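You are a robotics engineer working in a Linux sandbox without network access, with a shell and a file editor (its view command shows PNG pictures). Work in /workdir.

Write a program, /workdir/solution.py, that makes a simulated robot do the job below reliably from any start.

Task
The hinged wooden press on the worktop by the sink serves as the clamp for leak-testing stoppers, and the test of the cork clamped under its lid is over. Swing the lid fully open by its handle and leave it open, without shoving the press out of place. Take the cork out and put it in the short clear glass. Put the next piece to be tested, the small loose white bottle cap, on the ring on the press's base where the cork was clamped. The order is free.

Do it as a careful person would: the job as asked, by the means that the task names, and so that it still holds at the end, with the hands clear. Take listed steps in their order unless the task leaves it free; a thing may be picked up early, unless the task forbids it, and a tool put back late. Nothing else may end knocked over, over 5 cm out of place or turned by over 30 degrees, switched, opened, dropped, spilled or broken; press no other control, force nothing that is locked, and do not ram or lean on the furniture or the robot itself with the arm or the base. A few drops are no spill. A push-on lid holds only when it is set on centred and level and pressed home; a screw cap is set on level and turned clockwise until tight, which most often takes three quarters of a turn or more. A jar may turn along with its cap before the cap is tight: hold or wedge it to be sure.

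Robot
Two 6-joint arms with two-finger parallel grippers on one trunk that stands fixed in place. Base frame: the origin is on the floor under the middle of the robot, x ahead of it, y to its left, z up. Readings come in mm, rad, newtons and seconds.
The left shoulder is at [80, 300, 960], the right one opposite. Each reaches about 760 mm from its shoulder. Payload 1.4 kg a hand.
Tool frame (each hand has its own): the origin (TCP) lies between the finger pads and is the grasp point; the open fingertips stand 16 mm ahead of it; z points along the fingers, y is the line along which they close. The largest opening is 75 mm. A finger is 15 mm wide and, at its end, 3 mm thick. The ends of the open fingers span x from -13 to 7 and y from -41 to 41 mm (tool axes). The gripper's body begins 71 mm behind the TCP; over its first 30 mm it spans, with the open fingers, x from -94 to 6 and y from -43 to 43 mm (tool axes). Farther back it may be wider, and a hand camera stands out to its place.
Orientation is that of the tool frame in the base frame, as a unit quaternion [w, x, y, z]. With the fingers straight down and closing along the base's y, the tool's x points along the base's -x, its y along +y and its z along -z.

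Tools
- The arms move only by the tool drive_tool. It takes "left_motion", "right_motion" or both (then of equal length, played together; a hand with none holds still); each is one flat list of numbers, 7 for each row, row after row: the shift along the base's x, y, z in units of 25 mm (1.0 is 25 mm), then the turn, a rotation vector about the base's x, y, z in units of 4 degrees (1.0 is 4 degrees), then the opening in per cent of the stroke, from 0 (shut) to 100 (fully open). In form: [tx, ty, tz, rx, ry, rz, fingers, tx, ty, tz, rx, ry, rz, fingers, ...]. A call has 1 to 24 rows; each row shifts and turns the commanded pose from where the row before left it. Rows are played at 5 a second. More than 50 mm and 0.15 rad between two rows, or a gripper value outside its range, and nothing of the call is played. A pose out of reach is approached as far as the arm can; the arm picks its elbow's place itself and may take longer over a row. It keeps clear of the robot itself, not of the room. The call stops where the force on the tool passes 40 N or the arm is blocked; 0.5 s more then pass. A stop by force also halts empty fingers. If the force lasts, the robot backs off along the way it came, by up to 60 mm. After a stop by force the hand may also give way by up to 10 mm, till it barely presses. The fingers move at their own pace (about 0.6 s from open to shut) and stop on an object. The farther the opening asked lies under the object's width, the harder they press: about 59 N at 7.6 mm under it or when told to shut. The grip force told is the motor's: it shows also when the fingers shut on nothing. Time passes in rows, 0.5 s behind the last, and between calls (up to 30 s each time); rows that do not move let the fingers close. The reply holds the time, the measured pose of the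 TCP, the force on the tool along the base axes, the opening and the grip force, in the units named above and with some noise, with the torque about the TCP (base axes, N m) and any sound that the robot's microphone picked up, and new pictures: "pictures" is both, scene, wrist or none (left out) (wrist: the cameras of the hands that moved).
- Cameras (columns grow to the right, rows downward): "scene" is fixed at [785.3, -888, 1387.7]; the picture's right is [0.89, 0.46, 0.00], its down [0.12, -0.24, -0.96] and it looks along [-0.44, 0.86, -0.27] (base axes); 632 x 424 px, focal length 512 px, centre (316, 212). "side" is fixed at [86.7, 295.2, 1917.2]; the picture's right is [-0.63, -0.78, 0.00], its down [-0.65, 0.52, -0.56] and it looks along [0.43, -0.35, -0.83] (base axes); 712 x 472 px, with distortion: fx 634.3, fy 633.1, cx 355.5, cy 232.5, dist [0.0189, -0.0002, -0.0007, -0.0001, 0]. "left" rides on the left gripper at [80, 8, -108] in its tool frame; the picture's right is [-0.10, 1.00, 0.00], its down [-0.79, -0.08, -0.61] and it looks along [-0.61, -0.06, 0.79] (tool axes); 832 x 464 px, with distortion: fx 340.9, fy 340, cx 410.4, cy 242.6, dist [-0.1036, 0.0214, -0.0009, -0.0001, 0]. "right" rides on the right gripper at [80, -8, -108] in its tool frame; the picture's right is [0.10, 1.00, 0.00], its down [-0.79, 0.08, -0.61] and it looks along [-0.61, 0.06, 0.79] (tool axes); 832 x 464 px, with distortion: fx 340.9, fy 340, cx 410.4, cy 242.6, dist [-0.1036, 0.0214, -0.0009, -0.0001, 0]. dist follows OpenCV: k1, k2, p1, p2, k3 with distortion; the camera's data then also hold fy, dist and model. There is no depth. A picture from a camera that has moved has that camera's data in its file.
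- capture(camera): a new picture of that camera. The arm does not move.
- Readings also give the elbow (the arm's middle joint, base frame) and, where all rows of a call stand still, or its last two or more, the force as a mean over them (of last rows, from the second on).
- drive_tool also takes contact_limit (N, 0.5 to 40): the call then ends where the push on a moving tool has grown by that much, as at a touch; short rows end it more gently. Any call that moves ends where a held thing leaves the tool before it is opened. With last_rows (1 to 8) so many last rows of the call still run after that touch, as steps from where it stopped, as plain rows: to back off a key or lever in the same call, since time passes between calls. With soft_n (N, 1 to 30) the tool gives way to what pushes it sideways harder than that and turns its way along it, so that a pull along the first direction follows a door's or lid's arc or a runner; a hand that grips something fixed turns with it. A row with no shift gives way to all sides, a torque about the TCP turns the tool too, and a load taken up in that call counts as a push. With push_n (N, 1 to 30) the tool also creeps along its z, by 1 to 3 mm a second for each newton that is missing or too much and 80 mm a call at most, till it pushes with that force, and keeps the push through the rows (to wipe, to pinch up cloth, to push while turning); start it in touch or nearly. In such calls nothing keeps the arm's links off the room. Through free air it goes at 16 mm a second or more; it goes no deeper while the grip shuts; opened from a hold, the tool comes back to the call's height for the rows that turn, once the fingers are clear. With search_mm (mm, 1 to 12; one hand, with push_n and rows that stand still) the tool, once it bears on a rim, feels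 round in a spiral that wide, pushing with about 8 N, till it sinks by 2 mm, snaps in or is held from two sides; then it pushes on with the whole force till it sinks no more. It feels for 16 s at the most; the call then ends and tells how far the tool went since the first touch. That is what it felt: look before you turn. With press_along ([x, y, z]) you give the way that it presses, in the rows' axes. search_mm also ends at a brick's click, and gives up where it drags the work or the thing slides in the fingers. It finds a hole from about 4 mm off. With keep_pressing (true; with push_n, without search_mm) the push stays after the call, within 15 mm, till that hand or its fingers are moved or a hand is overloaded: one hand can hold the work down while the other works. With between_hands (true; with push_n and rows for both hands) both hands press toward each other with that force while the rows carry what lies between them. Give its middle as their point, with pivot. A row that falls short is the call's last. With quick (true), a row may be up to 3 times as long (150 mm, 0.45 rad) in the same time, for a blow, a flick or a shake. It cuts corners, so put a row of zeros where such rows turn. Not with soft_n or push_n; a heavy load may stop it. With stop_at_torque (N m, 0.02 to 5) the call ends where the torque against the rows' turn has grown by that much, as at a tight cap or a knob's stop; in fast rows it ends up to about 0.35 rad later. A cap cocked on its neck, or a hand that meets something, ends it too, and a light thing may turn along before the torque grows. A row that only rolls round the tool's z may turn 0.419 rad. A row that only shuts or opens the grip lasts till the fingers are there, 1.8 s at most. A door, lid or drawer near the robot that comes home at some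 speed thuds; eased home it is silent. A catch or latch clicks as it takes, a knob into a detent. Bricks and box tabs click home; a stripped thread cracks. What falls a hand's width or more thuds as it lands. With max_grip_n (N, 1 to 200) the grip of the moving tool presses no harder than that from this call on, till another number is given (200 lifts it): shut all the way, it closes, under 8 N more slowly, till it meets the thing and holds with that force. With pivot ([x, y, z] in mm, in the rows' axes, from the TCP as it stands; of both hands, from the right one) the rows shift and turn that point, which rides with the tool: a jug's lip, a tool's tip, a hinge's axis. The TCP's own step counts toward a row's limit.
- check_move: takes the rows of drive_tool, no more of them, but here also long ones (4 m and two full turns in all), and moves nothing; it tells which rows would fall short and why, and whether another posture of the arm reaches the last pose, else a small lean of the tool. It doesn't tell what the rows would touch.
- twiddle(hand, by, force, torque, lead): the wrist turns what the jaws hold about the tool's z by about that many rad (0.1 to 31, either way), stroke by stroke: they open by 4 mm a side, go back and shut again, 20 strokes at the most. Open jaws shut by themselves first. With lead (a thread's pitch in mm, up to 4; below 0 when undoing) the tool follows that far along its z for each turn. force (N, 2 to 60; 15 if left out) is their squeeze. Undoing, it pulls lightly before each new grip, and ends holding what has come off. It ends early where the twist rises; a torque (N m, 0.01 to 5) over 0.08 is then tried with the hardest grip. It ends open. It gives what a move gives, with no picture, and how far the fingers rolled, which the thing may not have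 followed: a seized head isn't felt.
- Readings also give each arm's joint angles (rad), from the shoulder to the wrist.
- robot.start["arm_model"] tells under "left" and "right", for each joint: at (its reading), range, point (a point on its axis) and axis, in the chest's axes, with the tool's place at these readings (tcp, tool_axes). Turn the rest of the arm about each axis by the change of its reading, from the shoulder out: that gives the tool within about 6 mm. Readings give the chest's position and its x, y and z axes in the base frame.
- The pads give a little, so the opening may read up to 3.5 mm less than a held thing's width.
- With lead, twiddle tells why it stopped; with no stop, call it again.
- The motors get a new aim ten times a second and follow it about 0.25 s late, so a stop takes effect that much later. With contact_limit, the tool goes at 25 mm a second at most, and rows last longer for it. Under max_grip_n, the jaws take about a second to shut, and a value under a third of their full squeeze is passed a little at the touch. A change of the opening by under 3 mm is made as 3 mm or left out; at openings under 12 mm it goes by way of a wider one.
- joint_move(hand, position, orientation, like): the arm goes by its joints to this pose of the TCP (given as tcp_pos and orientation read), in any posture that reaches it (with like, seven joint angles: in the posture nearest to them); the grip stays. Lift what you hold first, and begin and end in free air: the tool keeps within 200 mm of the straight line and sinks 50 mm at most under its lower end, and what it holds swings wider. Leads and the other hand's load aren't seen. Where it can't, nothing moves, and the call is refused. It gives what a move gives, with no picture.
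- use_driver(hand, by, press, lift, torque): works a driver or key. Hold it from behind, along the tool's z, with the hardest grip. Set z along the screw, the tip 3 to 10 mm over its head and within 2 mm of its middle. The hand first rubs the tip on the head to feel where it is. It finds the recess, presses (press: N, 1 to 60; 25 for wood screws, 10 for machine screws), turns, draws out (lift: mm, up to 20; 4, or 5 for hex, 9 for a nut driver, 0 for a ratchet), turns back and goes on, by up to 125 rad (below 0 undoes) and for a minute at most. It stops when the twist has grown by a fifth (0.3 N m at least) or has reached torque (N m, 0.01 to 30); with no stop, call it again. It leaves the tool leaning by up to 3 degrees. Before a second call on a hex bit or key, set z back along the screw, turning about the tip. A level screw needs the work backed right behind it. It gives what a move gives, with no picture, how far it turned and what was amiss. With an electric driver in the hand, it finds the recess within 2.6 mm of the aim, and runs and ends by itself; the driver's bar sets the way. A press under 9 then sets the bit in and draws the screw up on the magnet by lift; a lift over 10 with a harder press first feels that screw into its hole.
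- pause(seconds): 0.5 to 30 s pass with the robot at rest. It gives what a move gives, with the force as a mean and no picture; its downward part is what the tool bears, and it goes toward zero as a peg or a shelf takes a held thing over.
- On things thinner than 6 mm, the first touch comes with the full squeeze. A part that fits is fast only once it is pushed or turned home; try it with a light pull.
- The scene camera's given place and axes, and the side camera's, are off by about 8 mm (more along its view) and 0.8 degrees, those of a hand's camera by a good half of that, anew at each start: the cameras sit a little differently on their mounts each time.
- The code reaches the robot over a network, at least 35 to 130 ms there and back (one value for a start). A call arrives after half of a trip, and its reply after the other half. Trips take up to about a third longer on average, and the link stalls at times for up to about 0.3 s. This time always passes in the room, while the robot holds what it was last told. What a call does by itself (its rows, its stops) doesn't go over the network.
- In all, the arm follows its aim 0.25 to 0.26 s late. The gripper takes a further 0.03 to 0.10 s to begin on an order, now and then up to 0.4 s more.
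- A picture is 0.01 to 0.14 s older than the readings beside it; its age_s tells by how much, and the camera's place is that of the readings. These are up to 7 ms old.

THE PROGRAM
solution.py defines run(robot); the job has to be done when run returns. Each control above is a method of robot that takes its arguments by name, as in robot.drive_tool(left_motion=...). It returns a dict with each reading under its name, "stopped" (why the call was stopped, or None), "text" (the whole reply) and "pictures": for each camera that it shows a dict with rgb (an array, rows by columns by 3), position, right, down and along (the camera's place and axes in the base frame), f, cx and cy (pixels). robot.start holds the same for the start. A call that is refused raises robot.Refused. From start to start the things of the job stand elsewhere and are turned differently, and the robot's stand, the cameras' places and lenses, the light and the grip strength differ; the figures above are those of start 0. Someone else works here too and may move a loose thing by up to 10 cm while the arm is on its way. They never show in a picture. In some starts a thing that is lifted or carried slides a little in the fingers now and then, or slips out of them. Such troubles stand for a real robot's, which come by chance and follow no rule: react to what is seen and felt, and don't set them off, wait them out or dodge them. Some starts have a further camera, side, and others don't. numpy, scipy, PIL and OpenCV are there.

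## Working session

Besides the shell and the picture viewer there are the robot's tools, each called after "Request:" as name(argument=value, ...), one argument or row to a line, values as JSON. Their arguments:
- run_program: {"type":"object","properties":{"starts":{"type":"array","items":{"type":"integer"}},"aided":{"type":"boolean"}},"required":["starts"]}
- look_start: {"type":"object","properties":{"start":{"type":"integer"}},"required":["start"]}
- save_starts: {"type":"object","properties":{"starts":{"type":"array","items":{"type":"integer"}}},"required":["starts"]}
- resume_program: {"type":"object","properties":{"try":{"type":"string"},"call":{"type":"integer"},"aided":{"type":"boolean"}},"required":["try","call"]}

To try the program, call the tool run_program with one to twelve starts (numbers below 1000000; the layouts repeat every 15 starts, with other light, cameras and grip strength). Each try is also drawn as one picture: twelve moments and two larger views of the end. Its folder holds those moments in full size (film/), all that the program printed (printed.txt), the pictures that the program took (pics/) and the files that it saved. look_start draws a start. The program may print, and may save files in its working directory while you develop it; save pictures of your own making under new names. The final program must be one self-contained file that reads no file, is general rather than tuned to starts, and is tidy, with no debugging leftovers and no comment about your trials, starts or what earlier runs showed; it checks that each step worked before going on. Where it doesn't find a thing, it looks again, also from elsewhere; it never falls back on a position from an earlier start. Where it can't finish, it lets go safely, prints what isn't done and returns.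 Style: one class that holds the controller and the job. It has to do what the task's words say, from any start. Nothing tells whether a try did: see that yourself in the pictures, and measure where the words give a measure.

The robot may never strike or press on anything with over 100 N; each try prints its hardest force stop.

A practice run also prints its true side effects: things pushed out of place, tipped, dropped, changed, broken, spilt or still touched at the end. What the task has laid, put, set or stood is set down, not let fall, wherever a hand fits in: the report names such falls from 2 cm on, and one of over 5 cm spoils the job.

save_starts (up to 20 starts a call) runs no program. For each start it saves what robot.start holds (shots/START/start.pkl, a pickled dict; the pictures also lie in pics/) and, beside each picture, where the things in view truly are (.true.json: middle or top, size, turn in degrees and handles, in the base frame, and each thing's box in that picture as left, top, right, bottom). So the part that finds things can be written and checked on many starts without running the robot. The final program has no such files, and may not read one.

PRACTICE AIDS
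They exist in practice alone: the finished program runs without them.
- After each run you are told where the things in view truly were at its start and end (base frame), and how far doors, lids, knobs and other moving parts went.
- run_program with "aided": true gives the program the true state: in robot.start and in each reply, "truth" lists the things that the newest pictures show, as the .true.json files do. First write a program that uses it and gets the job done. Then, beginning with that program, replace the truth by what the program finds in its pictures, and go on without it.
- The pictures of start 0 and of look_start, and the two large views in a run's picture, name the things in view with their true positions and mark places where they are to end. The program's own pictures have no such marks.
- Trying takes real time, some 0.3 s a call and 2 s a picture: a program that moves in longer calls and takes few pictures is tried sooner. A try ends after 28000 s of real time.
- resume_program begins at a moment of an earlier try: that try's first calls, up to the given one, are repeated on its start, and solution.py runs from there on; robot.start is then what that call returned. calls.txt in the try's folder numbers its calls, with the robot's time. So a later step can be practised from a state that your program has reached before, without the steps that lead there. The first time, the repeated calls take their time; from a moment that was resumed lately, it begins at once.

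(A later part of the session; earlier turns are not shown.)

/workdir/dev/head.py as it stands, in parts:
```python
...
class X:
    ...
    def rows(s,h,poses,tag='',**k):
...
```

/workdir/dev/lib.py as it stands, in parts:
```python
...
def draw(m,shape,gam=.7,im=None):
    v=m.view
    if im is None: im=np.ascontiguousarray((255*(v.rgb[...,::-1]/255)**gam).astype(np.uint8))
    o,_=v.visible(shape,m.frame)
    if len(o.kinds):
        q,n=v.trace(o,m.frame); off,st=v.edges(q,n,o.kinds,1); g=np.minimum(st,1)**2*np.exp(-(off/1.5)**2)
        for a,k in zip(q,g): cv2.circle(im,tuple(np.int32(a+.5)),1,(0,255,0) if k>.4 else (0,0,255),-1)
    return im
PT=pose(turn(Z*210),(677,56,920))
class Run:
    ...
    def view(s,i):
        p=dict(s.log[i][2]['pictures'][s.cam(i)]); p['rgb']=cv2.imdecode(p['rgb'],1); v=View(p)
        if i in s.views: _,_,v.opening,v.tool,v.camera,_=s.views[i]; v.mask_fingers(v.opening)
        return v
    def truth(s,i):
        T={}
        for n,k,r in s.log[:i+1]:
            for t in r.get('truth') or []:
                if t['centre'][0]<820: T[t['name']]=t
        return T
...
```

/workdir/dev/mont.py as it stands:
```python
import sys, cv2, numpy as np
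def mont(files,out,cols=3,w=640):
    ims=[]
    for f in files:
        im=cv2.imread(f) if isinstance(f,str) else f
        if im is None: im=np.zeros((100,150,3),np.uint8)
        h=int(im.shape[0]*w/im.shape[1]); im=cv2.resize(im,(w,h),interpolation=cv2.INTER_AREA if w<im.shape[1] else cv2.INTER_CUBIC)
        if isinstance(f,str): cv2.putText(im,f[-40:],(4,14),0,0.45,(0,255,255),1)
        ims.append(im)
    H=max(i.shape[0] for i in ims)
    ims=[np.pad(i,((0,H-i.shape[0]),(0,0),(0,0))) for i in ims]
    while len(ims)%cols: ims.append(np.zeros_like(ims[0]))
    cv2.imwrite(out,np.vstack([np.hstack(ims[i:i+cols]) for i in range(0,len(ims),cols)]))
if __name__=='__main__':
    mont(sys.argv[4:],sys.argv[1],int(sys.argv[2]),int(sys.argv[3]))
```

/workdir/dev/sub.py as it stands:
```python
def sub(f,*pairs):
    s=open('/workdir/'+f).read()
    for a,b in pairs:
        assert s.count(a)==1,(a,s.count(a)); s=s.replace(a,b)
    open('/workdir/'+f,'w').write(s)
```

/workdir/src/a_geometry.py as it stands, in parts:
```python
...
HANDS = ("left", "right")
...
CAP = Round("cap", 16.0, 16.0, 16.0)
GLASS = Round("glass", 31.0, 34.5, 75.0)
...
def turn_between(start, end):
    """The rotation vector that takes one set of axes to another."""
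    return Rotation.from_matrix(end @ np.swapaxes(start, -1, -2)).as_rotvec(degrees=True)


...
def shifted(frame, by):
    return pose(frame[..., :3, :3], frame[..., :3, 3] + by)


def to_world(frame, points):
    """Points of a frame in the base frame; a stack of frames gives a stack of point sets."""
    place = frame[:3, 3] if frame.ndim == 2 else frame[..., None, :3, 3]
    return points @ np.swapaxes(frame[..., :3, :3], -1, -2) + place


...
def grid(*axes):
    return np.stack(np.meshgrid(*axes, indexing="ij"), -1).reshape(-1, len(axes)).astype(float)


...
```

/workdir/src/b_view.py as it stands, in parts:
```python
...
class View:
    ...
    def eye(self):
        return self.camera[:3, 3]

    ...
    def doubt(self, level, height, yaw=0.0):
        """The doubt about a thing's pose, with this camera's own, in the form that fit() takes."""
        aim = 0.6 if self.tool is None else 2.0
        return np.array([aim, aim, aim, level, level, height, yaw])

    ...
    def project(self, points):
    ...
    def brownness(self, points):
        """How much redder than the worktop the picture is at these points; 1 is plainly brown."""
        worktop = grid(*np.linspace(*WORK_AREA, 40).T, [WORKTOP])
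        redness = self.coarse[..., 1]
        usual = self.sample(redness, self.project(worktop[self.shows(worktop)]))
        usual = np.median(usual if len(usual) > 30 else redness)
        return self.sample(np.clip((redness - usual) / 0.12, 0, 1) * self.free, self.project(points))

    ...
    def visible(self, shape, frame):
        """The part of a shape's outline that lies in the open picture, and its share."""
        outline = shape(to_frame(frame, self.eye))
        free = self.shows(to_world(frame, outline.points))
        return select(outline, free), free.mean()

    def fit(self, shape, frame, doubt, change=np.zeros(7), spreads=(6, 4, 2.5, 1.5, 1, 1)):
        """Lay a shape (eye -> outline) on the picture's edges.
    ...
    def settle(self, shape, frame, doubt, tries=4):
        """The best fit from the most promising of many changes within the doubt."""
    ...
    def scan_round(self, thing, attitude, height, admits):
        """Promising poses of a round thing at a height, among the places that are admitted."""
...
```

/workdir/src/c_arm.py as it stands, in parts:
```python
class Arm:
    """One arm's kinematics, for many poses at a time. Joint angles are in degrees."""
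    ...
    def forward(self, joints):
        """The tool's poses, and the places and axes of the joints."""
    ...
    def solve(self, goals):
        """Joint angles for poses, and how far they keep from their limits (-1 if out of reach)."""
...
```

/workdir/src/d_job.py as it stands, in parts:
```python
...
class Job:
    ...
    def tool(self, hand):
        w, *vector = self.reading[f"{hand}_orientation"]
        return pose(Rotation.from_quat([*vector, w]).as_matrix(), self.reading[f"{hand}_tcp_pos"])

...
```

View /workdir/dev/m1.png

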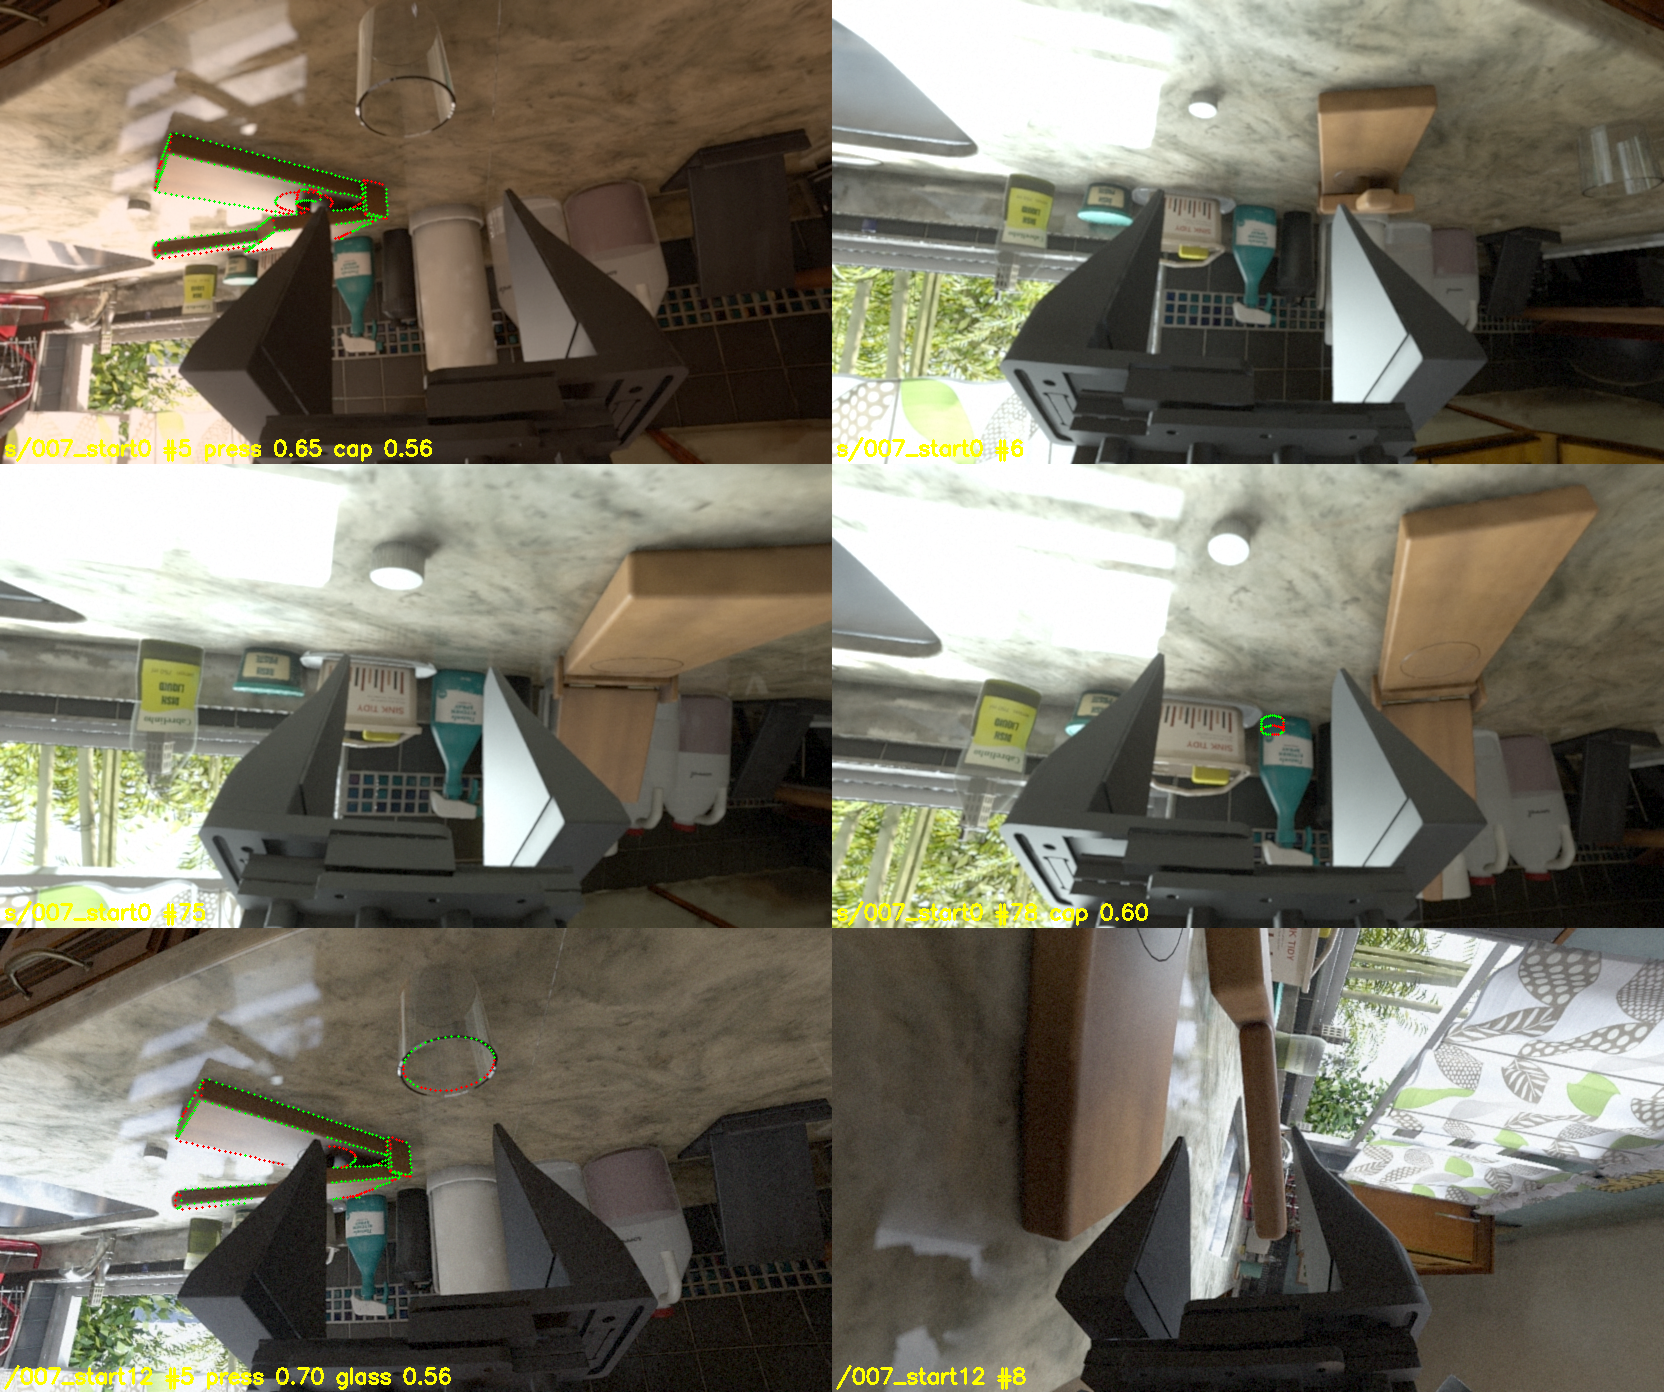

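```bash
cd /workdir/dev; cat > t10.py <<'EOF'
from lib import *
r=Run('007_start0')
ims=[]
for i in (6,75,78):
    v=r.view(i)
    print(i,'eye',v.eye,'true proj',v.project(np.array([520,-250,936.])))
    adm=lambda p:(p[:,0]>325)&(p[:,0]<800)
    fr=v.scan_round(CAP,np.eye(3),928,adm)
    sh=partial(round_outline,CAP)
    im=None
    for f in fr:
        m=v.settle(sh,f,v.doubt(6,4,8),2)
        print('  ',f[:3,3],m.frame[:3,3],round(m.score,2),m.seen,'brown',m.view.brownness(to_world(m.frame, grid(*[(-4, 4)] * 3))).mean())
        im=draw(m,sh,im=im)
    ims.append(im)
for n,i in (('007_start0',5),('007_start12',5)):
    r=Run(n); v=r.view(i)
    fr=v.scan_round(GLASS,np.eye(3),957.5,adm)
    sh=partial(round_outline,GLASS); im=None
    for f in fr:
      for d in (v.doubt(6,4,8),np.array([3,3,3,8,8,8,0])):
        m=v.settle(sh,f,d,2)
        print('  ',f[:3,3],m.frame[:3,3],round(m.score,2),m.seen, turn_between(v.camera[:3,:3],m.view.camera[:3,:3]))
      im=draw(m,sh,im=im)
    ims.append(im)
mont(ims,'m1.png',2,832)
EOF
python3 t10.py
```

```text
6 eye [ 182.5 -291.8 1148.5] true proj [378.2 145.9]
   [551.6  -8.1 928. ] [550.4  -6.3 928.1] 0.42 1.0 brown 1.0
   [538.2  -1.9 928. ] [539.3  -3.1 928.6] 0.46 1.0 brown 1.0
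   [570.6 -27.7 928. ] [568.8 -25.7 927.9] 0.42 1.0 brown 1.0
   [526.7 -26.1 928. ] [527.9 -26.  929.6] 0.4 1.0 brown 1.0
   [ 458.4 -269.5  928. ] [ 459.6 -268.8  928.3] 0.36 1.0 brown 0.0
75 eye [ 334.9 -279.1 1015.9] true proj [404.3 153.5]
   [ 651.3 -351.6  928. ] [ 653.5 -351.   931.2] 0.5 1.0 brown 3.5651057e-05
   [ 661.  -323.1  928. ] [ 664.9 -327.7  932.1] 0.49 0.9661016949152542 brown 0.019089561
   [ 669.2 -314.4  928. ] [ 671.8 -322.2  931.6] 0.51 0.9830508474576272 brown 0.00032721853
   [ 646.9 -179.8  928. ] [ 648.1 -172.5  931.2] 0.4 0.7966101694915254 brown 0.0
   [ 656.  -337.7  928. ] [ 657.4 -342.4  930.3] 0.52 1.0 brown 0.0
78 eye [ 338.  -279.3 1141.5] true proj [404.7 114.8]
   [ 774.2 -147.8  928. ] [ 774.6 -147.   928.5] 0.58 1.0 brown 0.0
   [ 774.  -105.5  928. ] [ 776.4 -110.7  928.3] 0.51 1.0 brown 0.0
   [ 769.9 -133.5  928. ] [ 770.7 -135.2  928.6] 0.6 1.0 brown 0.0
   [766.8 -81.5 928. ] [768.6 -84.4 928.6] 0.51 1.0 brown 0.0
   [ 770.1 -174.6  928. ] [ 770.4 -169.1  929. ] 0.57 1.0 brown 0.0
   [507.3 119.4 957.5] [509.  119.4 959. ] 0.52 0.5833333333333334 [ 0.8  1.5 -0.4]
   [507.3 119.4 957.5] [508.8 119.4 960.2] 0.52 0.5833333333333334 [ 0.8  1.2 -0.5]
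   [537.1 122.8 957.5] [536.  120.2 957.4] 0.54 0.6041666666666666 [0.4 0.1 1.4]
   [537.1 122.8 957.5] [536.  120.6 957.2] 0.54 0.6041666666666666 [0.4 0.1 1.6]
   [373.8 239.6 957.5] [379.3 237.1 955. ] 0.52 1.0 [-0.4 -1.7  0.2]
   [373.8 239.6 957.5] [385.1 238.3 955.8] 0.7 1.0 [ 0.4 -3.2 -0.3]
   [576.8 222.2 957.5] [578.4 223.6 958.3] 0.41 1.0 [-0.2 -0.5 -0.8]
   [576.8 222.2 957.5] [578.2 224.3 960. ] 0.42 1.0 [-0.9 -0.8 -1.5]
   [619.4 213.9 957.5] [615.6 215.7 954.4] 0.38 1.0 [-0.8 -2.1 -0.8]
   [619.4 213.9 957.5] [617.1 217.9 953.3] 0.5 1.0 [-1.  -1.9 -2.9]
   [574.  111.4 957.5] [575.4 113.3 957.9] 0.51 1.0 [ 0.5  0.1 -1.4]
   [574.  111.4 957.5] [575.2 113.2 958.7] 0.51 1.0 [ 0.6 -0.1 -1.6]
   [422.  266.4 957.5] [417.7 266.7 955.8] 0.41 1.0 [-0.9 -2.  -0.2]
   [422.  266.4 957.5] [417.4 264.5 961.4] 0.47 1.0 [-0.9 -0.4  0.5]
   [589.9 119.6 957.5] [588.3 119.4 957.2] 0.52 1.0 [ 0.6 -0.4  0.5]
   [589.9 119.6 957.5] [588.2 119.6 957.1] 0.52 1.0 [ 0.7 -0.4  0.5]
   [575.2 145.3 957.5] [574.9 142.1 958.2] 0.36 1.0 [0.4 0.4 1.7]
   [575.2 145.3 957.5] [576.1 140.2 961.3] 0.49 1.0 [0.8 0.1 3.1]
   [406.7 271.6 957.5] [401.6 269.9 960.2] 0.56 1.0 [0.4 1.  0.2]
   [406.7 271.6 957.5] [389.4 271.2 964.2] 0.86 1.0 [ 1.7  3.7 -0.5]
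```

View /workdir/dev/m1.png

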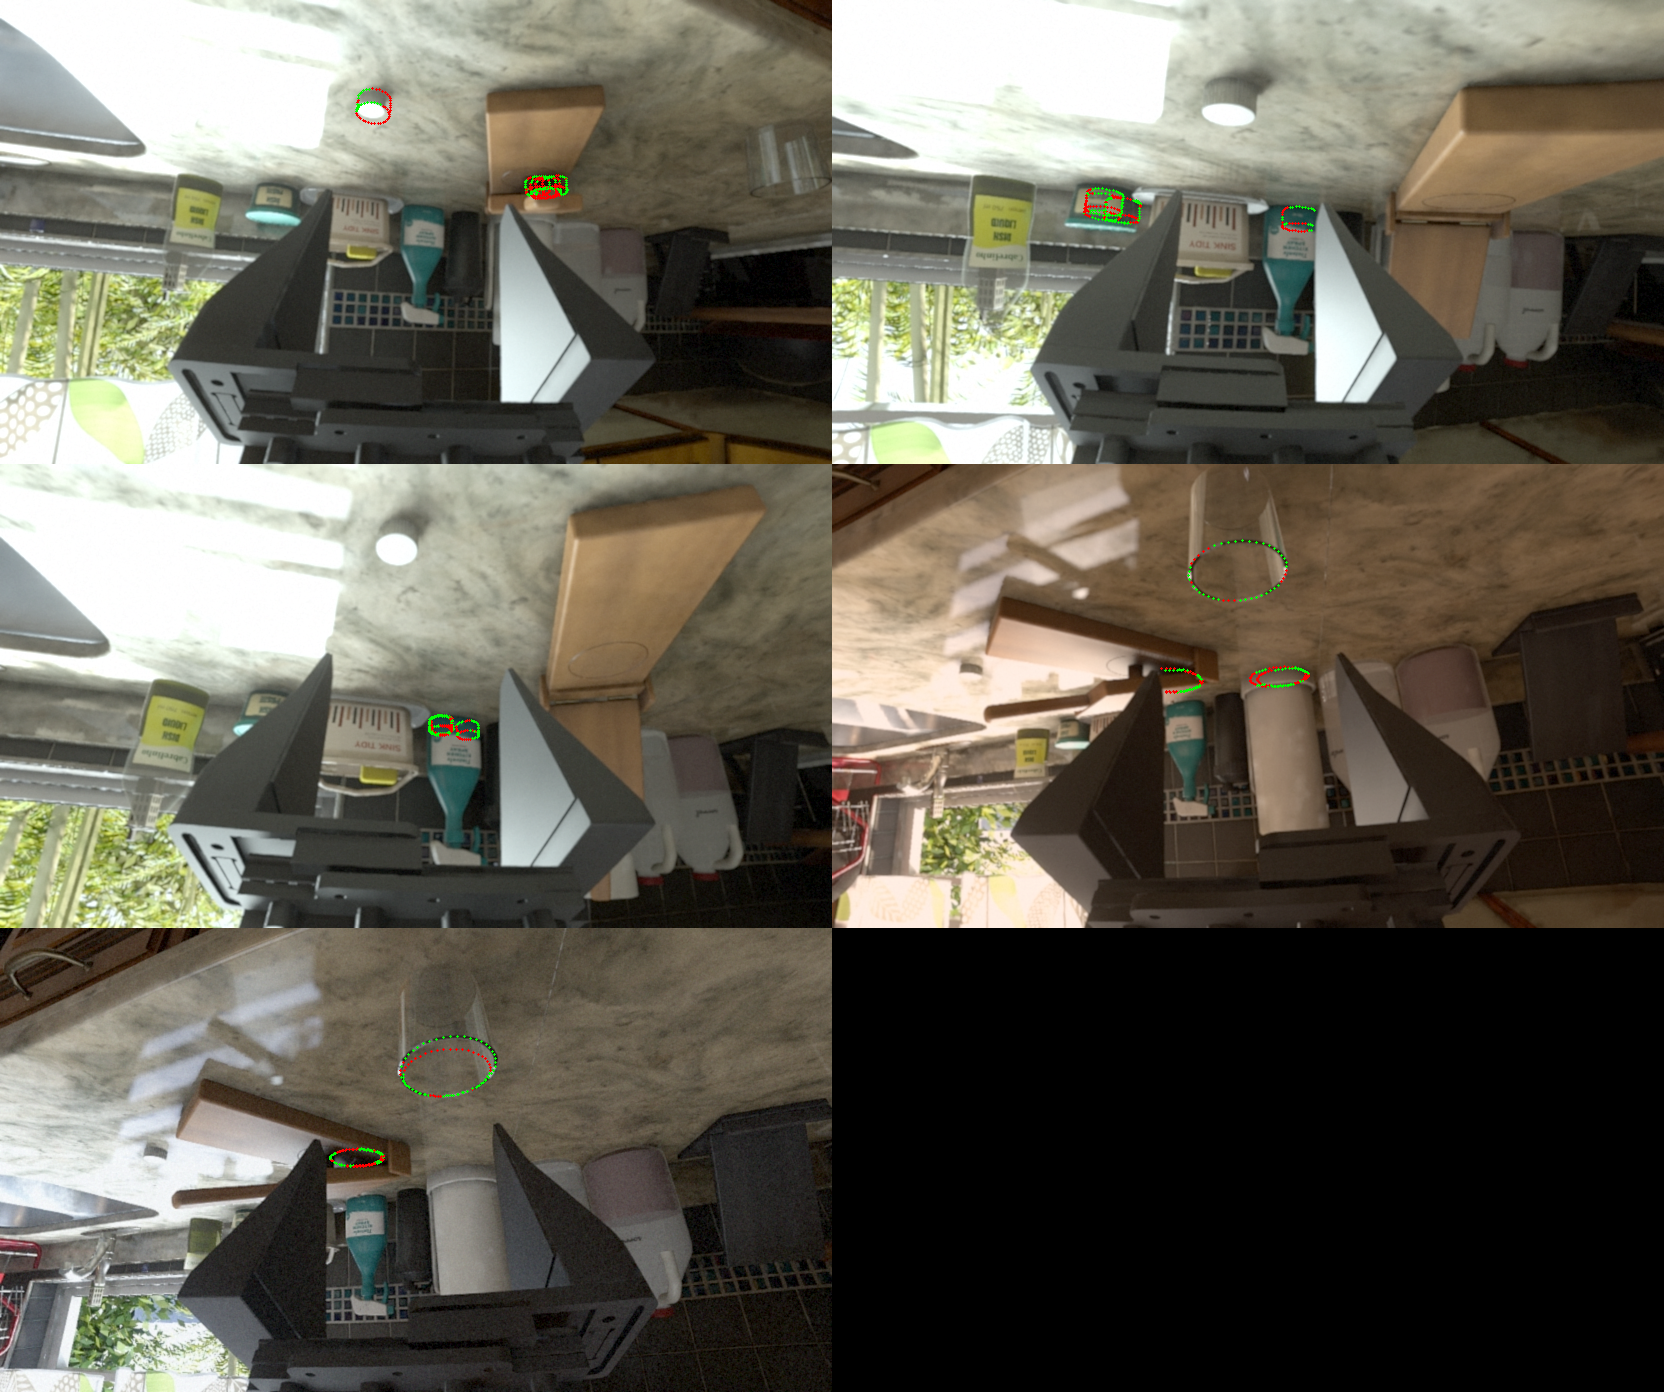

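```bash
cd /workdir/dev; cat > t11.py <<'EOF'
from lib import *
out={}
for name in sys.argv[1:]:
    r=Run(name); rows=[]
    last={}
    for i,(n,k,rep) in enumerate(r.log):
        last.update(rep)
        if n!='capture' or k['camera'] not in HANDS: continue
        h=k['camera']; T=r.truth(i)
        if 'plantain press' not in T: continue
        c=np.array(T['plantain press']['centre']); P=shifted(PT,(0,50*(int(name.split('start')[1])%15==12),0))
        lid=T['plantain press lid'].get('now',14.5)
        v=r.view(i); sh=partial(press_outline,lid)
        if v.visible(sh,P)[1]<.25: continue
        m=max((v.settle(sh,P,np.array([a,a,a,b,b,b,0]),4) for a,b in ((2,6),(4,8))),key=lambda m:m.score)
        m=v.fit(sh,P,np.array([9,9,9,30,30,30,0]),np.r_[turn_between(v.camera[:3,:3],m.view.camera[:3,:3]),m.frame[:3,3]-P[:3,3],0],(1.5,1,1))
        rot=turn_between(v.camera[:3,:3],m.view.camera[:3,:3]); d=P[:3,3]-m.frame[:3,3]
        j=np.degrees(last[h+'_joint angles'])
        print(name,i,h[0],f'{m.score:.2f} {m.seen:.2f}','tcp',v.tool[:3,3].round(),'rot',rot,'tool',rot@v.tool[:3,:3],'d',d)
        rows.append((i,h,m.score,m.seen,v.tool,rot,d,j))
    out[name]=(rows,r.log[0][2])
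pickle.dump(out,open('err.pkl','wb'))
EOF
python3 t11.py 007_start0 007_start4 007_start12 | cut -c5- | awk 'NR<200' | sed 's/  */ /g' | head -90
```

```text
Traceback (most recent call last):
  File "/workdir/dev/t11.py", line 9, in <module>
    h=k['camera']; T=r.truth(i)
                     ~~~~~~~^^^
  File "/workdir/dev/lib.py", line 45, in truth
    if t['centre'][0]<820: T[t['name']]=t
       ~^^^^^^^^^^
KeyError: 'centre'
```

```bash
cd /workdir/dev; python3 - <<'EOF'
from sub import sub
sub('dev/lib.py',("if t['centre'][0]<820:","if t.get('centre',[999])[0]<820:"))
EOF
python3 t11.py 007_start0 007_start4 007_start12 | cut -c5- | awk 'NR<200' | sed 's/  */ /g' | head -90
```

```text
start0 5 l 0.65 0.91 tcp [ 305. 256. 1105.] rot [ 1. -2.8 -2.1] tool [ 0. -2.6 2.6] d [-6.6 1.8 7. ]
start0 6 r 0.61 0.96 tcp [ 305. -257. 1105.] rot [ 1.3 -5.9 1.3] tool [-0.9 -6.1 -1. ] d [-3.9 8.1 13. ]
start0 8 l 0.72 0.71 tcp [ 370. 257. 1079.] rot [ 0.4 -3.3 -2.2] tool [-0. -3.2 2.4] d [-5. -1.3 1.3]
start0 10 l 0.76 0.41 tcp [ 440. -10. 1031.] rot [ 0.9 -3.4 0.3] tool [-2.4 0. 2.7] d [-11.7 -0.4 8.8]
start0 12 l 0.78 0.39 tcp [ 456. -21. 1016.] rot [ 1.1 -3.3 -0. ] tool [-2.1 -0.2 2.8] d [-13. -1.6 9.1]
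start0 14 l 0.66 0.42 tcp [ 485. -37. 1022.] rot [ 0.8 -3.1 -0.8] tool [-1.8 -1.1 2.5] d [-11.3 -1.5 9.1]
start0 23 l 0.74 0.42 tcp [ 454. 3. 1019.] rot [ 0.4 -3.1 -0.9] tool [-1.6 -1.2 2.5] d [-10. -1.3 9.5]
start0 25 l 0.74 0.42 tcp [ 465. -10. 1017.] rot [ 0.5 -3.3 -0.4] tool [-1.9 -0.7 2.7] d [-9.4 0.8 9.6]
start0 27 l 0.58 0.41 tcp [ 486. -36. 1021.] rot [ 0.7 -3.4 -0.3] tool [-1.8 -0.7 2.9] d [-9.4 0.7 9.5]
start0 40 l 0.73 0.69 tcp [ 512. 60. 1066.] rot [ 0.5 -2.7 -2.4] tool [ 0.3 -2.2 2.9] d [-3.3 -1.7 4.3]
start0 42 l 0.72 0.66 tcp [ 548. 40. 1032.] rot [ 0.8 -2.6 -2.2] tool [ 0. -2. 2.9] d [-3.7 -3.2 5.3]
start0 44 l 0.71 0.67 tcp [ 564. 32. 1007.] rot [ 0.8 -2.6 -2.3] tool [ 0.1 -1.9 3. ] d [-4.1 -3.4 4.8]
start0 46 l 0.70 0.63 tcp [581. 24. 988.] rot [ 0.8 -2.6 -2.4] tool [ 0.1 -2. 3.1] d [-5. -4.6 4.6]
start0 50 l 0.69 0.59 tcp [593. 18. 978.] rot [ 0.7 -2.7 -2.5] tool [ 0.2 -2. 3.1] d [-5.2 -4.9 3.9]
start0 55 l 0.82 0.34 tcp [ 387. 237. 1044.] rot [ 0.3 -2.8 -2.7] tool [ 0. -2.8 2.8] d [-1.9 -0.2 3. ]
start0 57 l 0.82 0.32 tcp [ 382. 240. 1029.] rot [ 0.3 -2.7 -2.7] tool [ 0. -2.7 2.8] d [-1.9 -0.1 2.9]
start0 59 l 0.87 0.26 tcp [384. 239. 995.] rot [ 0.4 -2.6 -2.8] tool [-0. -2.5 2.9] d [-1. 0.4 3.4]
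start0 67 l 0.75 0.61 tcp [ 320. 252. 1108.] rot [ 1.4 -2.2 -2.9] tool [-0.3 -1.9 3.4] d [ 1.8 -2.4 9.2]
start0 69 l 0.78 0.77 tcp [ 508. 76. 1018.] rot [ 0.7 -3. -2.1] tool [ 0.2 -2.4 2.9] d [-4.3 -1. 5.8]
start0 72 l 0.80 0.77 tcp [ 491. 85. 1073.] rot [ 0.2 -2.8 -2.4] tool [-0. -2.4 2.8] d [-2.8 -2.4 4.2]
start0 75 r 0.71 0.74 tcp [ 464. -250. 990.] rot [ 1.3 -5.7 1.2] tool [-1.2 -5.8 -0.5] d [-9.8 3. 16.3]
start0 78 r 0.70 0.67 tcp [ 452. -252. 1075.] rot [ 1.7 -5.4 1.3] tool [-1.4 -5.5 -0.8] d [-4.4 0.6 12. ]
start4 5 l 0.63 0.92 tcp [ 305. 258. 1105.] rot [-1.9 -0.6 3.5] tool [-0.6 -0.9 -3.9] d [-12. 0.5 0.6]
start4 6 r 0.64 0.61 tcp [ 306. -258. 1104.] rot [-1.2 0.8 0.5] tool [ 0.5 1. -1. ] d [ 1.3 1.8 -2.7]
start4 8 l 0.71 0.41 tcp [ 435. -12. 1037.] rot [-2.5 1.3 1.2] tool [-0.7 0.8 -2.9] d [-5.9 3.9 -2.7]
start4 10 l 0.64 0.41 tcp [ 452. -23. 1027.] rot [-2.6 1.4 0.9] tool [-0.5 0.5 -3. ] d [-6.9 2.7 -2.5]
start4 12 l 0.60 0.42 tcp [ 481. -42. 1033.] rot [-2. 1.7 0.3] tool [ 0.2 0.1 -2.6] d [-6.1 1. -1.9]
start4 25 l 0.76 0.72 tcp [ 509. 60. 1072.] rot [-1.9 0.9 2.4] tool [ 0.1 -0.1 -3.2] d [-4. 3.2 -0.6]
start4 27 l 0.70 0.66 tcp [ 550. 36. 1032.] rot [-1.9 1.1 2.3] tool [-0. 0.1 -3.2] d [-3.9 2.4 -0. ]
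start4 29 l 0.69 0.65 tcp [ 562. 27. 1011.] rot [-2.1 1.1 1.7] tool [ 0.5 0. -2.9] d [-4.3 3.8 0.6]
start4 32 l 0.71 0.77 tcp [ 511. 18. 1041.] rot [-1.6 1. 2.3] tool [ 0.1 -0. -3. ] d [-3.7 3.7 1.2]
start4 34 l 0.68 0.74 tcp [ 519. 8. 1016.] rot [-1.7 0.9 2.2] tool [ 0.2 -0.1 -2.9] d [-3.9 3.7 0.7]
start4 36 l 0.68 0.64 tcp [532. -0. 988.] rot [-1.4 1.1 2.7] tool [-0.1 0.1 -3.2] d [-3.7 2. 0.2]
start4 44 l 0.72 0.77 tcp [ 511. 15. 1033.] rot [-1.5 1. 2.1] tool [ 0.2 0.1 -2.8] d [-4.5 2.4 0.5]
start4 46 l 0.69 0.76 tcp [ 519. 10. 1024.] rot [-1.6 1. 2.1] tool [ 0.3 -0. -2.9] d [-4.2 3. 0.7]
start4 48 l 0.71 0.67 tcp [535. 0. 994.] rot [-1.4 1. 2.5] tool [-0.1 0.1 -3. ] d [-5. 0.3 0.3]
start4 54 l 0.66 0.57 tcp [545. -4. 967.] rot [-1.7 0.8 2. ] tool [ 0.4 -0.2 -2.7] d [-4.9 0.6 -0.7]
start4 62 l 0.79 0.59 tcp [ 432. 261. 1049.] rot [-1.3 0.1 2.3] tool [ 0.6 0. -2.6] d [0.3 3.6 1.1]
start4 64 l 0.81 0.56 tcp [ 424. 270. 1032.] rot [-1.2 0.1 2.3] tool [ 0.5 -0. -2.6] d [0.2 3.1 0.9]
start4 66 l 0.76 0.48 tcp [426. 270. 999.] rot [-1.1 -0. 2.4] tool [ 0.4 -0.1 -2.6] d [-1. 3.6 1.5]
start4 68 l 0.75 0.45 tcp [427. 269. 984.] rot [-0.9 -0. 2.7] tool [ 0.1 -0.1 -2.9] d [-2.3 3.1 2.3]
start4 74 l 0.78 0.55 tcp [ 360. 275. 1110.] rot [-1.5 -0.2 2.6] tool [ 0.2 -0.3 -2.9] d [-2.2 1.8 2.5]
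start4 76 l 0.77 0.65 tcp [ 542. 94. 1018.] rot [-2.3 0.5 2.5] tool [-0. -0.4 -3.4] d [-4.6 2.6 0.2]
start4 79 l 0.80 0.70 tcp [ 509. 106. 1062.] rot [-1.9 0.4 2.7] tool [-0. -0.4 -3.3] d [-4.6 2.1 0.8]
start4 82 r 0.68 0.69 tcp [ 444. -236. 993.] rot [-0.8 0.9 0.5] tool [ 0.1 1. -0.8] d [-2.4 -1.2 -3.3]
start4 85 r 0.70 0.73 tcp [ 459. -260. 984.] rot [-0.9 1. 0.3] tool [ 0.3 1. -0.8] d [-3.1 -0.6 -3.1]
start4 87 r 0.70 0.71 tcp [ 483. -256. 973.] rot [-0.9 1. 0.3] tool [ 0.4 1.1 -0.8] d [-2.3 -1.2 -3.1]
start4 89 r 0.65 0.69 tcp [ 501. -253. 953.] rot [-1.1 1. 0.1] tool [ 0.6 1.1 -0.8] d [-4.3 -3.7 -1.9]
start4 91 r 0.64 0.67 tcp [ 515. -250. 940.] rot [-1.5 -0.2 -2. ] tool [ 2.5 -0.1 0.4] d [-15.2 2. -5.5]
start4 96 r 0.76 0.56 tcp [ 561. -19. 1013.] rot [-1.6 0.5 0.2] tool [ 0.6 1.2 -1. ] d [-0.9 -3.2 -3.7]
start4 98 r 0.76 0.53 tcp [571. -1. 996.] rot [-1.7 0.6 0.3] tool [ 0.7 1.3 -1.1] d [-1. -3.4 -4. ]
start4 100 r 0.75 0.48 tcp [583. 6. 980.] rot [-1.8 0.5 0.3] tool [ 0.7 1.4 -1.2] d [-1.2 -3.6 -4.2]
start4 105 r 0.80 0.75 tcp [ 506. -43. 1075.] rot [-1.7 0.3 0.4] tool [ 0.8 1.1 -1.1] d [-0.9 -2. -4.3]
start12 5 l 0.70 0.76 tcp [ 305. 257. 1104.] rot [ 2.1 3.3 -0.5] tool [-0.9 3.6 1.2] d [-5.5 -0.1 -5.5]
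start12 6 r 0.58 0.67 tcp [ 307. -258. 1103.] rot [ 1.9 1. -0.7] tool [-1.2 0.6 1.7] d [-2. -0.1 -9.1]
start12 8 l 0.60 0.46 tcp [ 440. 42. 1042.] rot [4.4 1.9 0.7] tool [3.7 1.9 2.4] d [ 7.8 1.8 -21.3]
start12 12 l 0.72 0.40 tcp [ 438. 45. 1036.] rot [ 4.6 2.1 -0.2] tool [4.3 1.1 2.5] d [ 7.1 0.8 -20.5]
start12 16 l 0.70 0.40 tcp [ 438. 43. 1035.] rot [ 4.5 2.2 -0.5] tool [4.4 0.8 2.4] d [ 7.9 1.2 -20.5]
start12 20 l 0.73 0.40 tcp [ 435. 43. 1036.] rot [ 4.6 2.1 -0.5] tool [4.3 0.8 2.6] d [ 6.9 2.1 -20.4]
start12 24 l 0.69 0.40 tcp [ 436. 44. 1034.] rot [4.8 2.4 0.2] tool [4.6 1.6 2.5] d [ 8.5 -0.7 -20.3]
start12 28 l 0.73 0.40 tcp [ 436. 43. 1035.] rot [ 4.6 2. -0.7] tool [4.3 0.6 2.6] d [ 7.9 2.1 -20.4]
```

```bash
cd /workdir/dev; cat > t12.py <<'EOF'
from lib import *
out=pickle.load(open('err.pkl','rb'))
for name,(rows,st) in out.items():
  for h in HANDS:
    R=[x for x in rows if x[1]==h and x[2]>.6]
    if len(R)<2: continue
    arm=Arm(st,h); live=np.ptp(st['arm_model'][h]['range'],axis=1)>0
    J=np.array([x[7][live] for x in R]); tools,pts,ax=arm.forward(J)
    S=np.dstack([np.radians(np.cross(ax,tools[:,None,:3,3]-pts)),ax]).transpose(0,2,1)  # n,6,6
    y=np.array([np.r_[x[6],x[5]] for x in R]); w=np.array([1/2.]*3+[1/.3]*3)
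    print(name,h,'model vs read',np.abs(tools[:,:3,3]-np.array([x[4][:3,3] for x in R])).max(0))
    for extra in (0,1,2):
        A=S.copy(); pri=[2.]*6
        if extra>=1:
            E=np.zeros((len(R),6,3)); E[:,3:]=tools[:,:3,:3]; A=np.dstack([A,E]); pri+=[1.]*3
        if extra>=2:
            E=np.zeros((len(R),6,3)); E[:,:3]=np.eye(3); A=np.dstack([A,E]); pri+=[3.]*3
        Aw=(A*w[:,None]).reshape(-1,A.shape[2]); yw=(y*w).ravel()
        x=np.linalg.solve(Aw.T@Aw+np.diag(np.array(pri)**-2),Aw.T@yw)
        res=y-A@x
        print('   ',x,'rms',np.sqrt((res**2).mean(0)),'max',np.abs(res).max(0))
EOF
python3 t12.py; python3 - <<'EOF'
import pickle,numpy as np
st=pickle.load(open('/workdir/shots/0/start.pkl','rb'))
for k,v in st['arm_model']['left'].items(): print(k,np.round(v,2).tolist())
EOF
```

```text
007_start0 left model vs read [1.2 0.9 1.4]
    [ 0.8 -1.9  2.2 -2.2  0.4 -2.3] rms [3.  1.9 4.1 0.3 0.5 0.4] max [6.4 3.3 9.2 0.6 1.1 0.9]
    [ 0.7 -1.8  1.9 -1.8  0.5 -1.4  0.  -0.4  1. ] rms [2.9 1.7 3.8 0.3 0.4 0.4] max [5.7 3.2 8.8 0.6 0.9 1.2]
    [  0.2   0.1  -0.2  -2.    0.2  -1.2   0.1  -0.2   1.5 -11.1   0.9   1.1] rms [1.7 1.2 1.7 0.2 0.3 0.3] max [3.9 2.3 5.6 0.6 0.8 0.8]
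007_start0 right model vs read [0.4 0.6 0.3]
    [ 0.1 -5.3  4.1 -4.4 -1.2 -0.6] rms [3.3 3.5 5.6 0.2 0.3 0.1] max [5.5 5.  7.2 0.3 0.5 0.2]
    [-0.2 -3.4  1.6 -1.6 -2.  -0.5  0.6 -2.3 -0.4] rms [4.  3.1 3.9 0.2 0.3 0.1] max [6.7 4.5 5.4 0.3 0.4 0.2]
    [-0.4 -2.5  1.4 -2.6 -1.8 -0.7  0.3 -2.  -0.4 -6.9  1.5  2.4] rms [3.2 2.7 2.5 0.2 0.3 0.1] max [5.1 3.7 3.6 0.3 0.4 0.2]
007_start4 left model vs read [0.6 1.2 1.1]
    [-0.3 -1.1  1.4 -0.4 -0.2  2.7] rms [3.2 2.1 1.9 0.2 0.2 0.5] max [8.2 3.8 3.7 0.4 0.8 1.1]
    [-0.1 -1.   1.4 -0.4  0.1  1.6  0.2 -0.  -1.3] rms [3.1 1.8 1.9 0.2 0.3 0.4] max [8.3 3.3 3.8 0.4 0.8 1.2]
    [-0.2  0.1 -0.4 -0.3 -0.1  2.9  0.2  0.5  0.1 -6.   4.1 -1.6] rms [2.3 1.  1.3 0.1 0.2 0.4] max [8.1 2.  2.6 0.3 0.8 1.2]
007_start4 right model vs read [0.5 0.5 1.2]
    [ 0.2 -0.1  0.5  0.5  0.8 -0.7] rms [3.9 2.1 1.2 0.3 0.4 0.7] max [11.   4.3  2.4  0.4  1.1  2.1]
    [-0.3 -0.3  1.  -0.1 -0.5 -0.6  1.   0.4 -0.4] rms [3.7 1.6 1.3 0.3 0.4 0.7] max [10.8  3.5  2.3  0.4  1.1  2.1]
    [-0.4  0.   1.3 -0.4 -0.3 -0.7  0.8  0.1 -0.4 -0.9  1.4  4.1] rms [3.4 1.6 1.  0.3 0.4 0.7] max [9.6 3.6 2.  0.4 1.1 2.1]
007_start12 left model vs read [0.8 0.7 1.4]
    [-0.8  2.3 -1.2  3.2 -0.6 -2.1] rms [1.  1.9 1.2 0.3 0.4 0.5] max [1.8 4.3 2.9 0.6 0.9 0.7]
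    [-0.6  2.3 -1.6  3.8  0.3 -0.8  0.  -0.9  1.2] rms [0.5 2.2 0.8 0.1 0.2 0.5] max [0.9 5.3 1.9 0.3 0.3 0.8]
    [-1.   2.  -0.7  3.4  0.1 -1.1 -0.1 -1.1  1.   0.7 -3.7  2.6] rms [0.5 1.4 0.9 0.1 0.2 0.4] max [1.  2.8 2.2 0.3 0.3 0.8]
at [0.01, 0.08, 0.0, 1.53, 1.53, 1.57, -0.0]
range [[-2.58, 3.02], [-1.54, 2.06], [0.0, 0.0], [0.03, 3.05], [-1.54, 1.54], [0.03, 3.11], [-2.06, 2.06]]
point [[60.0, 300.0, -40.9], [80.0, 299.9, 0.0], [80.0, 299.9, 0.0], [102.0, 299.8, 263.1], [349.2, 298.4, 313.6], [388.8, 298.3, 239.6], [349.3, 298.4, 204.3]]
axis [[0.0, 0.0, -1.0], [0.01, 1.0, 0.0], [0.0, 0.0, 0.0], [0.01, 1.0, 0.0], [0.01, 1.0, 0.0], [1.0, -0.01, 0.0], [-0.0, 0.0, 1.0]]Traceback (most recent call last):
  File "<stdin>", line 3, in <module>
    return _wrapfunc(a, 'round', decimals=decimals, out=out)
    return _wrapit(obj, method, *args, **kwds)
    result = getattr(arr, method)(*args, **kwds)
numpy._core._exceptions._UFuncOutputCastingError: Cannot cast ufunc 'multiply' output from dtype('float64') to dtype('bool') with casting rule 'same_kind'
```

```bash
cd /workdir/dev; cat t9.py; python3 t9.py 007_start4 25 62 | cut -c1-200
```

```text
from lib import *
r=Run(sys.argv[1]); st=r.log[0][2]; lo,hi=int(sys.argv[2]),int(sys.argv[3])
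aim={h:pose(qmat(st[h+'_orientation']),st[h+'_tcp_pos']) for h in HANDS}; A={h:Arm(st,h) for h in HANDS}; prev={}
np.set_printoptions(precision=2,suppress=True,linewidth=200,formatter={'float':lambda x:f'{x:6.2f}'})
for i,(n,k,l) in enumerate(r.log):
    if n!='drive_tool': continue
    h='left' if 'left_motion' in k else 'right'; R=np.reshape(k[h+'_motion'],(-1,7))
    for row in R: aim[h]=pose(turn(row[3:6]*4)@aim[h][:3,:3],aim[h][:3,3]+25*row[:3])
    T=pose(qmat(l[h+'_orientation']),l[h+'_tcp_pos']); qa,qm=A[h].solve(np.array([aim[h],T]))[0]; q=np.degrees(l[h+'_joint angles'])[[0,1,3,4,5,6]]
    if lo<=i<=hi and h in prev: print(i,h[0],len(R),'dcmd',25*R[:,:3].sum(0),'dpos',T[:3,3]-prev[h][2],'lead',aim[h][:3,3]-T[:3,3],'| dq cmd',(qa-prev[h][0])[:4],'lag',(qa-qm)[:4])
    prev[h]=(qa,qm,T[:3,3])
    if l['stopped'] or any('reach' in a for a in l): aim[h]=T
26 l 3 dcmd [ 42.51 -25.80 -48.33] dpos [ 40.80 -24.30 -39.10] lead [ -0.76  -1.22  -0.56] | dq cmd [  0.27   5.02   5.69 -14.71] lag [  0.18  -0.25   0.61  -0.48]
28 l 2 dcmd [ 14.31  -9.83 -21.01] dpos [ 11.40  -7.90 -21.00] lead [  2.15  -3.15  -0.58] | dq cmd [  0.21   4.21  -2.14  -2.07] lag [  0.21   0.41  -0.28  -0.65]
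30 l 2 dcmd [-12.16   6.68  20.44] dpos [ -7.20   3.70   9.60] lead [ -2.82  -0.18  10.26] | dq cmd [ -0.00  -3.11   0.45   2.66] lag [  0.17  -1.20   0.09   0.22]
31 l 2 dcmd [-42.37 -15.40   5.01] dpos [-43.60 -13.80  21.00] lead [ -1.58  -1.77  -5.73] | dq cmd [  3.61   3.26 -10.80  15.53] lag [  0.33   0.66  -0.17   0.44]
33 l 3 dcmd [  9.96 -10.18 -26.87] dpos [  8.30 -10.00 -25.00] lead [  0.08  -1.96  -7.60] | dq cmd [  0.39   1.78   3.40  -5.16] lag [  0.27   0.51   0.67  -0.60]
35 l 2 dcmd [ 15.63  -8.74 -23.03] dpos [ 12.90  -7.90 -29.10] lead [  2.81  -2.80  -1.53] | dq cmd [ -0.12   4.85  -3.16  -1.69] lag [  0.18   0.80  -0.91  -0.28]
37 l 2 dcmd [ 12.71  -6.62  -7.37] dpos [ 15.70  -8.70  -4.40] lead [ -0.18  -0.72  -4.50] | dq cmd [ -0.14   6.86 -10.96   4.10] lag [  0.11   0.82  -0.72   0.46]
38 l 1 dcmd [ -2.99   2.08  -2.97] dpos [ -2.40   1.90 -14.70] lead [ -0.78  -0.54   7.23] | dq cmd [ -0.02  -2.98   6.31  -3.34] lag [  0.15  -1.34   1.18  -0.78]
39 l 1 dcmd [ -0.59   0.18  11.73] dpos [ -0.60  -0.40  25.50] lead [ -0.77   0.05  -6.53] | dq cmd [  0.02   2.25  -7.05   4.80] lag [  0.09   0.42   0.42  -0.01]
40 l 1 dcmd [  0.01   0.58 -13.77] dpos [  0.10   1.00 -26.80] lead [ -0.86  -0.37   6.50] | dq cmd [ -0.06  -3.04   8.99  -5.95] lag [  0.14  -1.52   1.69  -1.11]
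42 l 6 dcmd [-35.68  22.42  68.77] dpos [-32.90  21.10  63.60] lead [ -2.78   1.32   5.17] | dq cmd [ -0.08  -9.76   2.55   7.21] lag [  0.06  -0.64  -0.10   0.64]
43 l 1 dcmd [  0.80  -0.84   0.88] dpos [ -0.80   0.80   2.20] lead [ -1.17  -0.32   3.85] | dq cmd [  0.03   0.68  -1.40   0.72] lag [  0.13  -0.09  -0.69   0.57]
45 l 2 dcmd [ 11.09  -6.99 -17.43] dpos [  7.30  -6.10  -8.60] lead [  2.61  -1.21  -4.98] | dq cmd [ -0.00   2.89  -0.85  -2.03] lag [  0.01   1.11  -0.90   0.09]
47 l 3 dcmd [ 16.45  -9.13 -30.42] dpos [ 16.70  -8.90 -30.10] lead [  2.36  -1.44  -5.30] | dq cmd [ -0.12   4.09  -0.06  -4.02] lag [  0.03   0.72  -0.07  -0.57]
49 l 2 dcmd [ 10.14  -4.77 -13.92] dpos [  9.00  -4.90 -16.80] lead [  3.51  -1.31  -2.41] | dq cmd [ -0.15   3.72  -3.56  -0.17] lag [ -0.07   1.17  -1.51   0.14]
50 l 1 dcmd [  1.14   0.13   2.88] dpos [  3.70  -2.10   5.40] lead [  0.95   0.92  -4.93] | dq cmd [ -0.08   1.14  -2.82   1.68] lag [ -0.12   0.77  -0.52   0.32]
51 l 1 dcmd [ -2.56   2.23  -2.52] dpos [ -2.40   2.10 -14.50] lead [  0.79   1.06   7.05] | dq cmd [ -0.06  -2.45   5.17  -2.71] lag [ -0.15  -0.87   0.32  -0.29]
52 l 1 dcmd [ -0.16   0.13  11.98] dpos [  0.50  -0.20  28.00] lead [  0.14   1.39  -8.96] | dq cmd [ -0.00   2.40  -7.38   4.97] lag [ -0.13   0.88  -0.03   0.31]
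53 l 2 dcmd [ -0.66   0.33 -16.02] dpos [ -0.70   0.20 -28.80] lead [  0.18   1.52   3.82] | dq cmd [  0.01  -3.44  10.22  -6.78] lag [ -0.16  -0.62   0.41  -0.15]
55 l 1 dcmd [  0.56   0.42  13.98] dpos [ -0.10   1.10  24.50] lead [  0.84   0.84  -6.70] | dq cmd [ -0.07   2.51  -7.96   5.45] lag [ -0.11   1.64  -1.93   1.33]
56 l 1 dcmd [  0.66  -0.68 -10.52] dpos [  0.50  -0.30 -15.40] lead [  0.99   0.47  -1.82] | dq cmd [  0.03  -1.44   5.20  -3.74] lag [ -0.14   0.01   0.41  -0.44]
57 l 1 dcmd [  0.16  -0.38   4.88] dpos [  0.20  -0.40   6.30] lead [  0.95   0.49  -3.24] | dq cmd [  0.03   1.03  -3.06   2.03] lag [ -0.11   1.01  -1.33   0.82]
58 l 2 dcmd [  0.00   0.00   0.00] dpos [  1.00   0.20  -5.00] lead [ -0.05   0.29   1.76] | dq cmd [  0.00   0.00   0.00   0.00] lag [ -0.05  -0.11  -0.15   0.14]
59 l 2 dcmd [  0.00   0.00   0.00] dpos [  0.00   0.10   0.00] lead [ -0.05   0.19   1.76] | dq cmd [  0.00   0.00   0.00   0.00] lag [ -0.04  -0.08  -0.21   0.17]
60 l 5 dcmd [-36.86  18.87  58.86] dpos [-33.10  18.30  56.70] lead [ -3.82   0.76   3.92] | dq cmd [  0.42 -10.13   4.11   6.02] lag [  0.17  -0.86   0.54   0.36]
61 l 13 dcmd [-81.41 246.80  11.19] dpos [-81.80 246.50  14.70] lead [ -3.43   1.06   0.41] | dq cmd [-26.44 -23.40  28.40  14.01] lag [ -0.13  -0.97   1.23  -0.34]
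```

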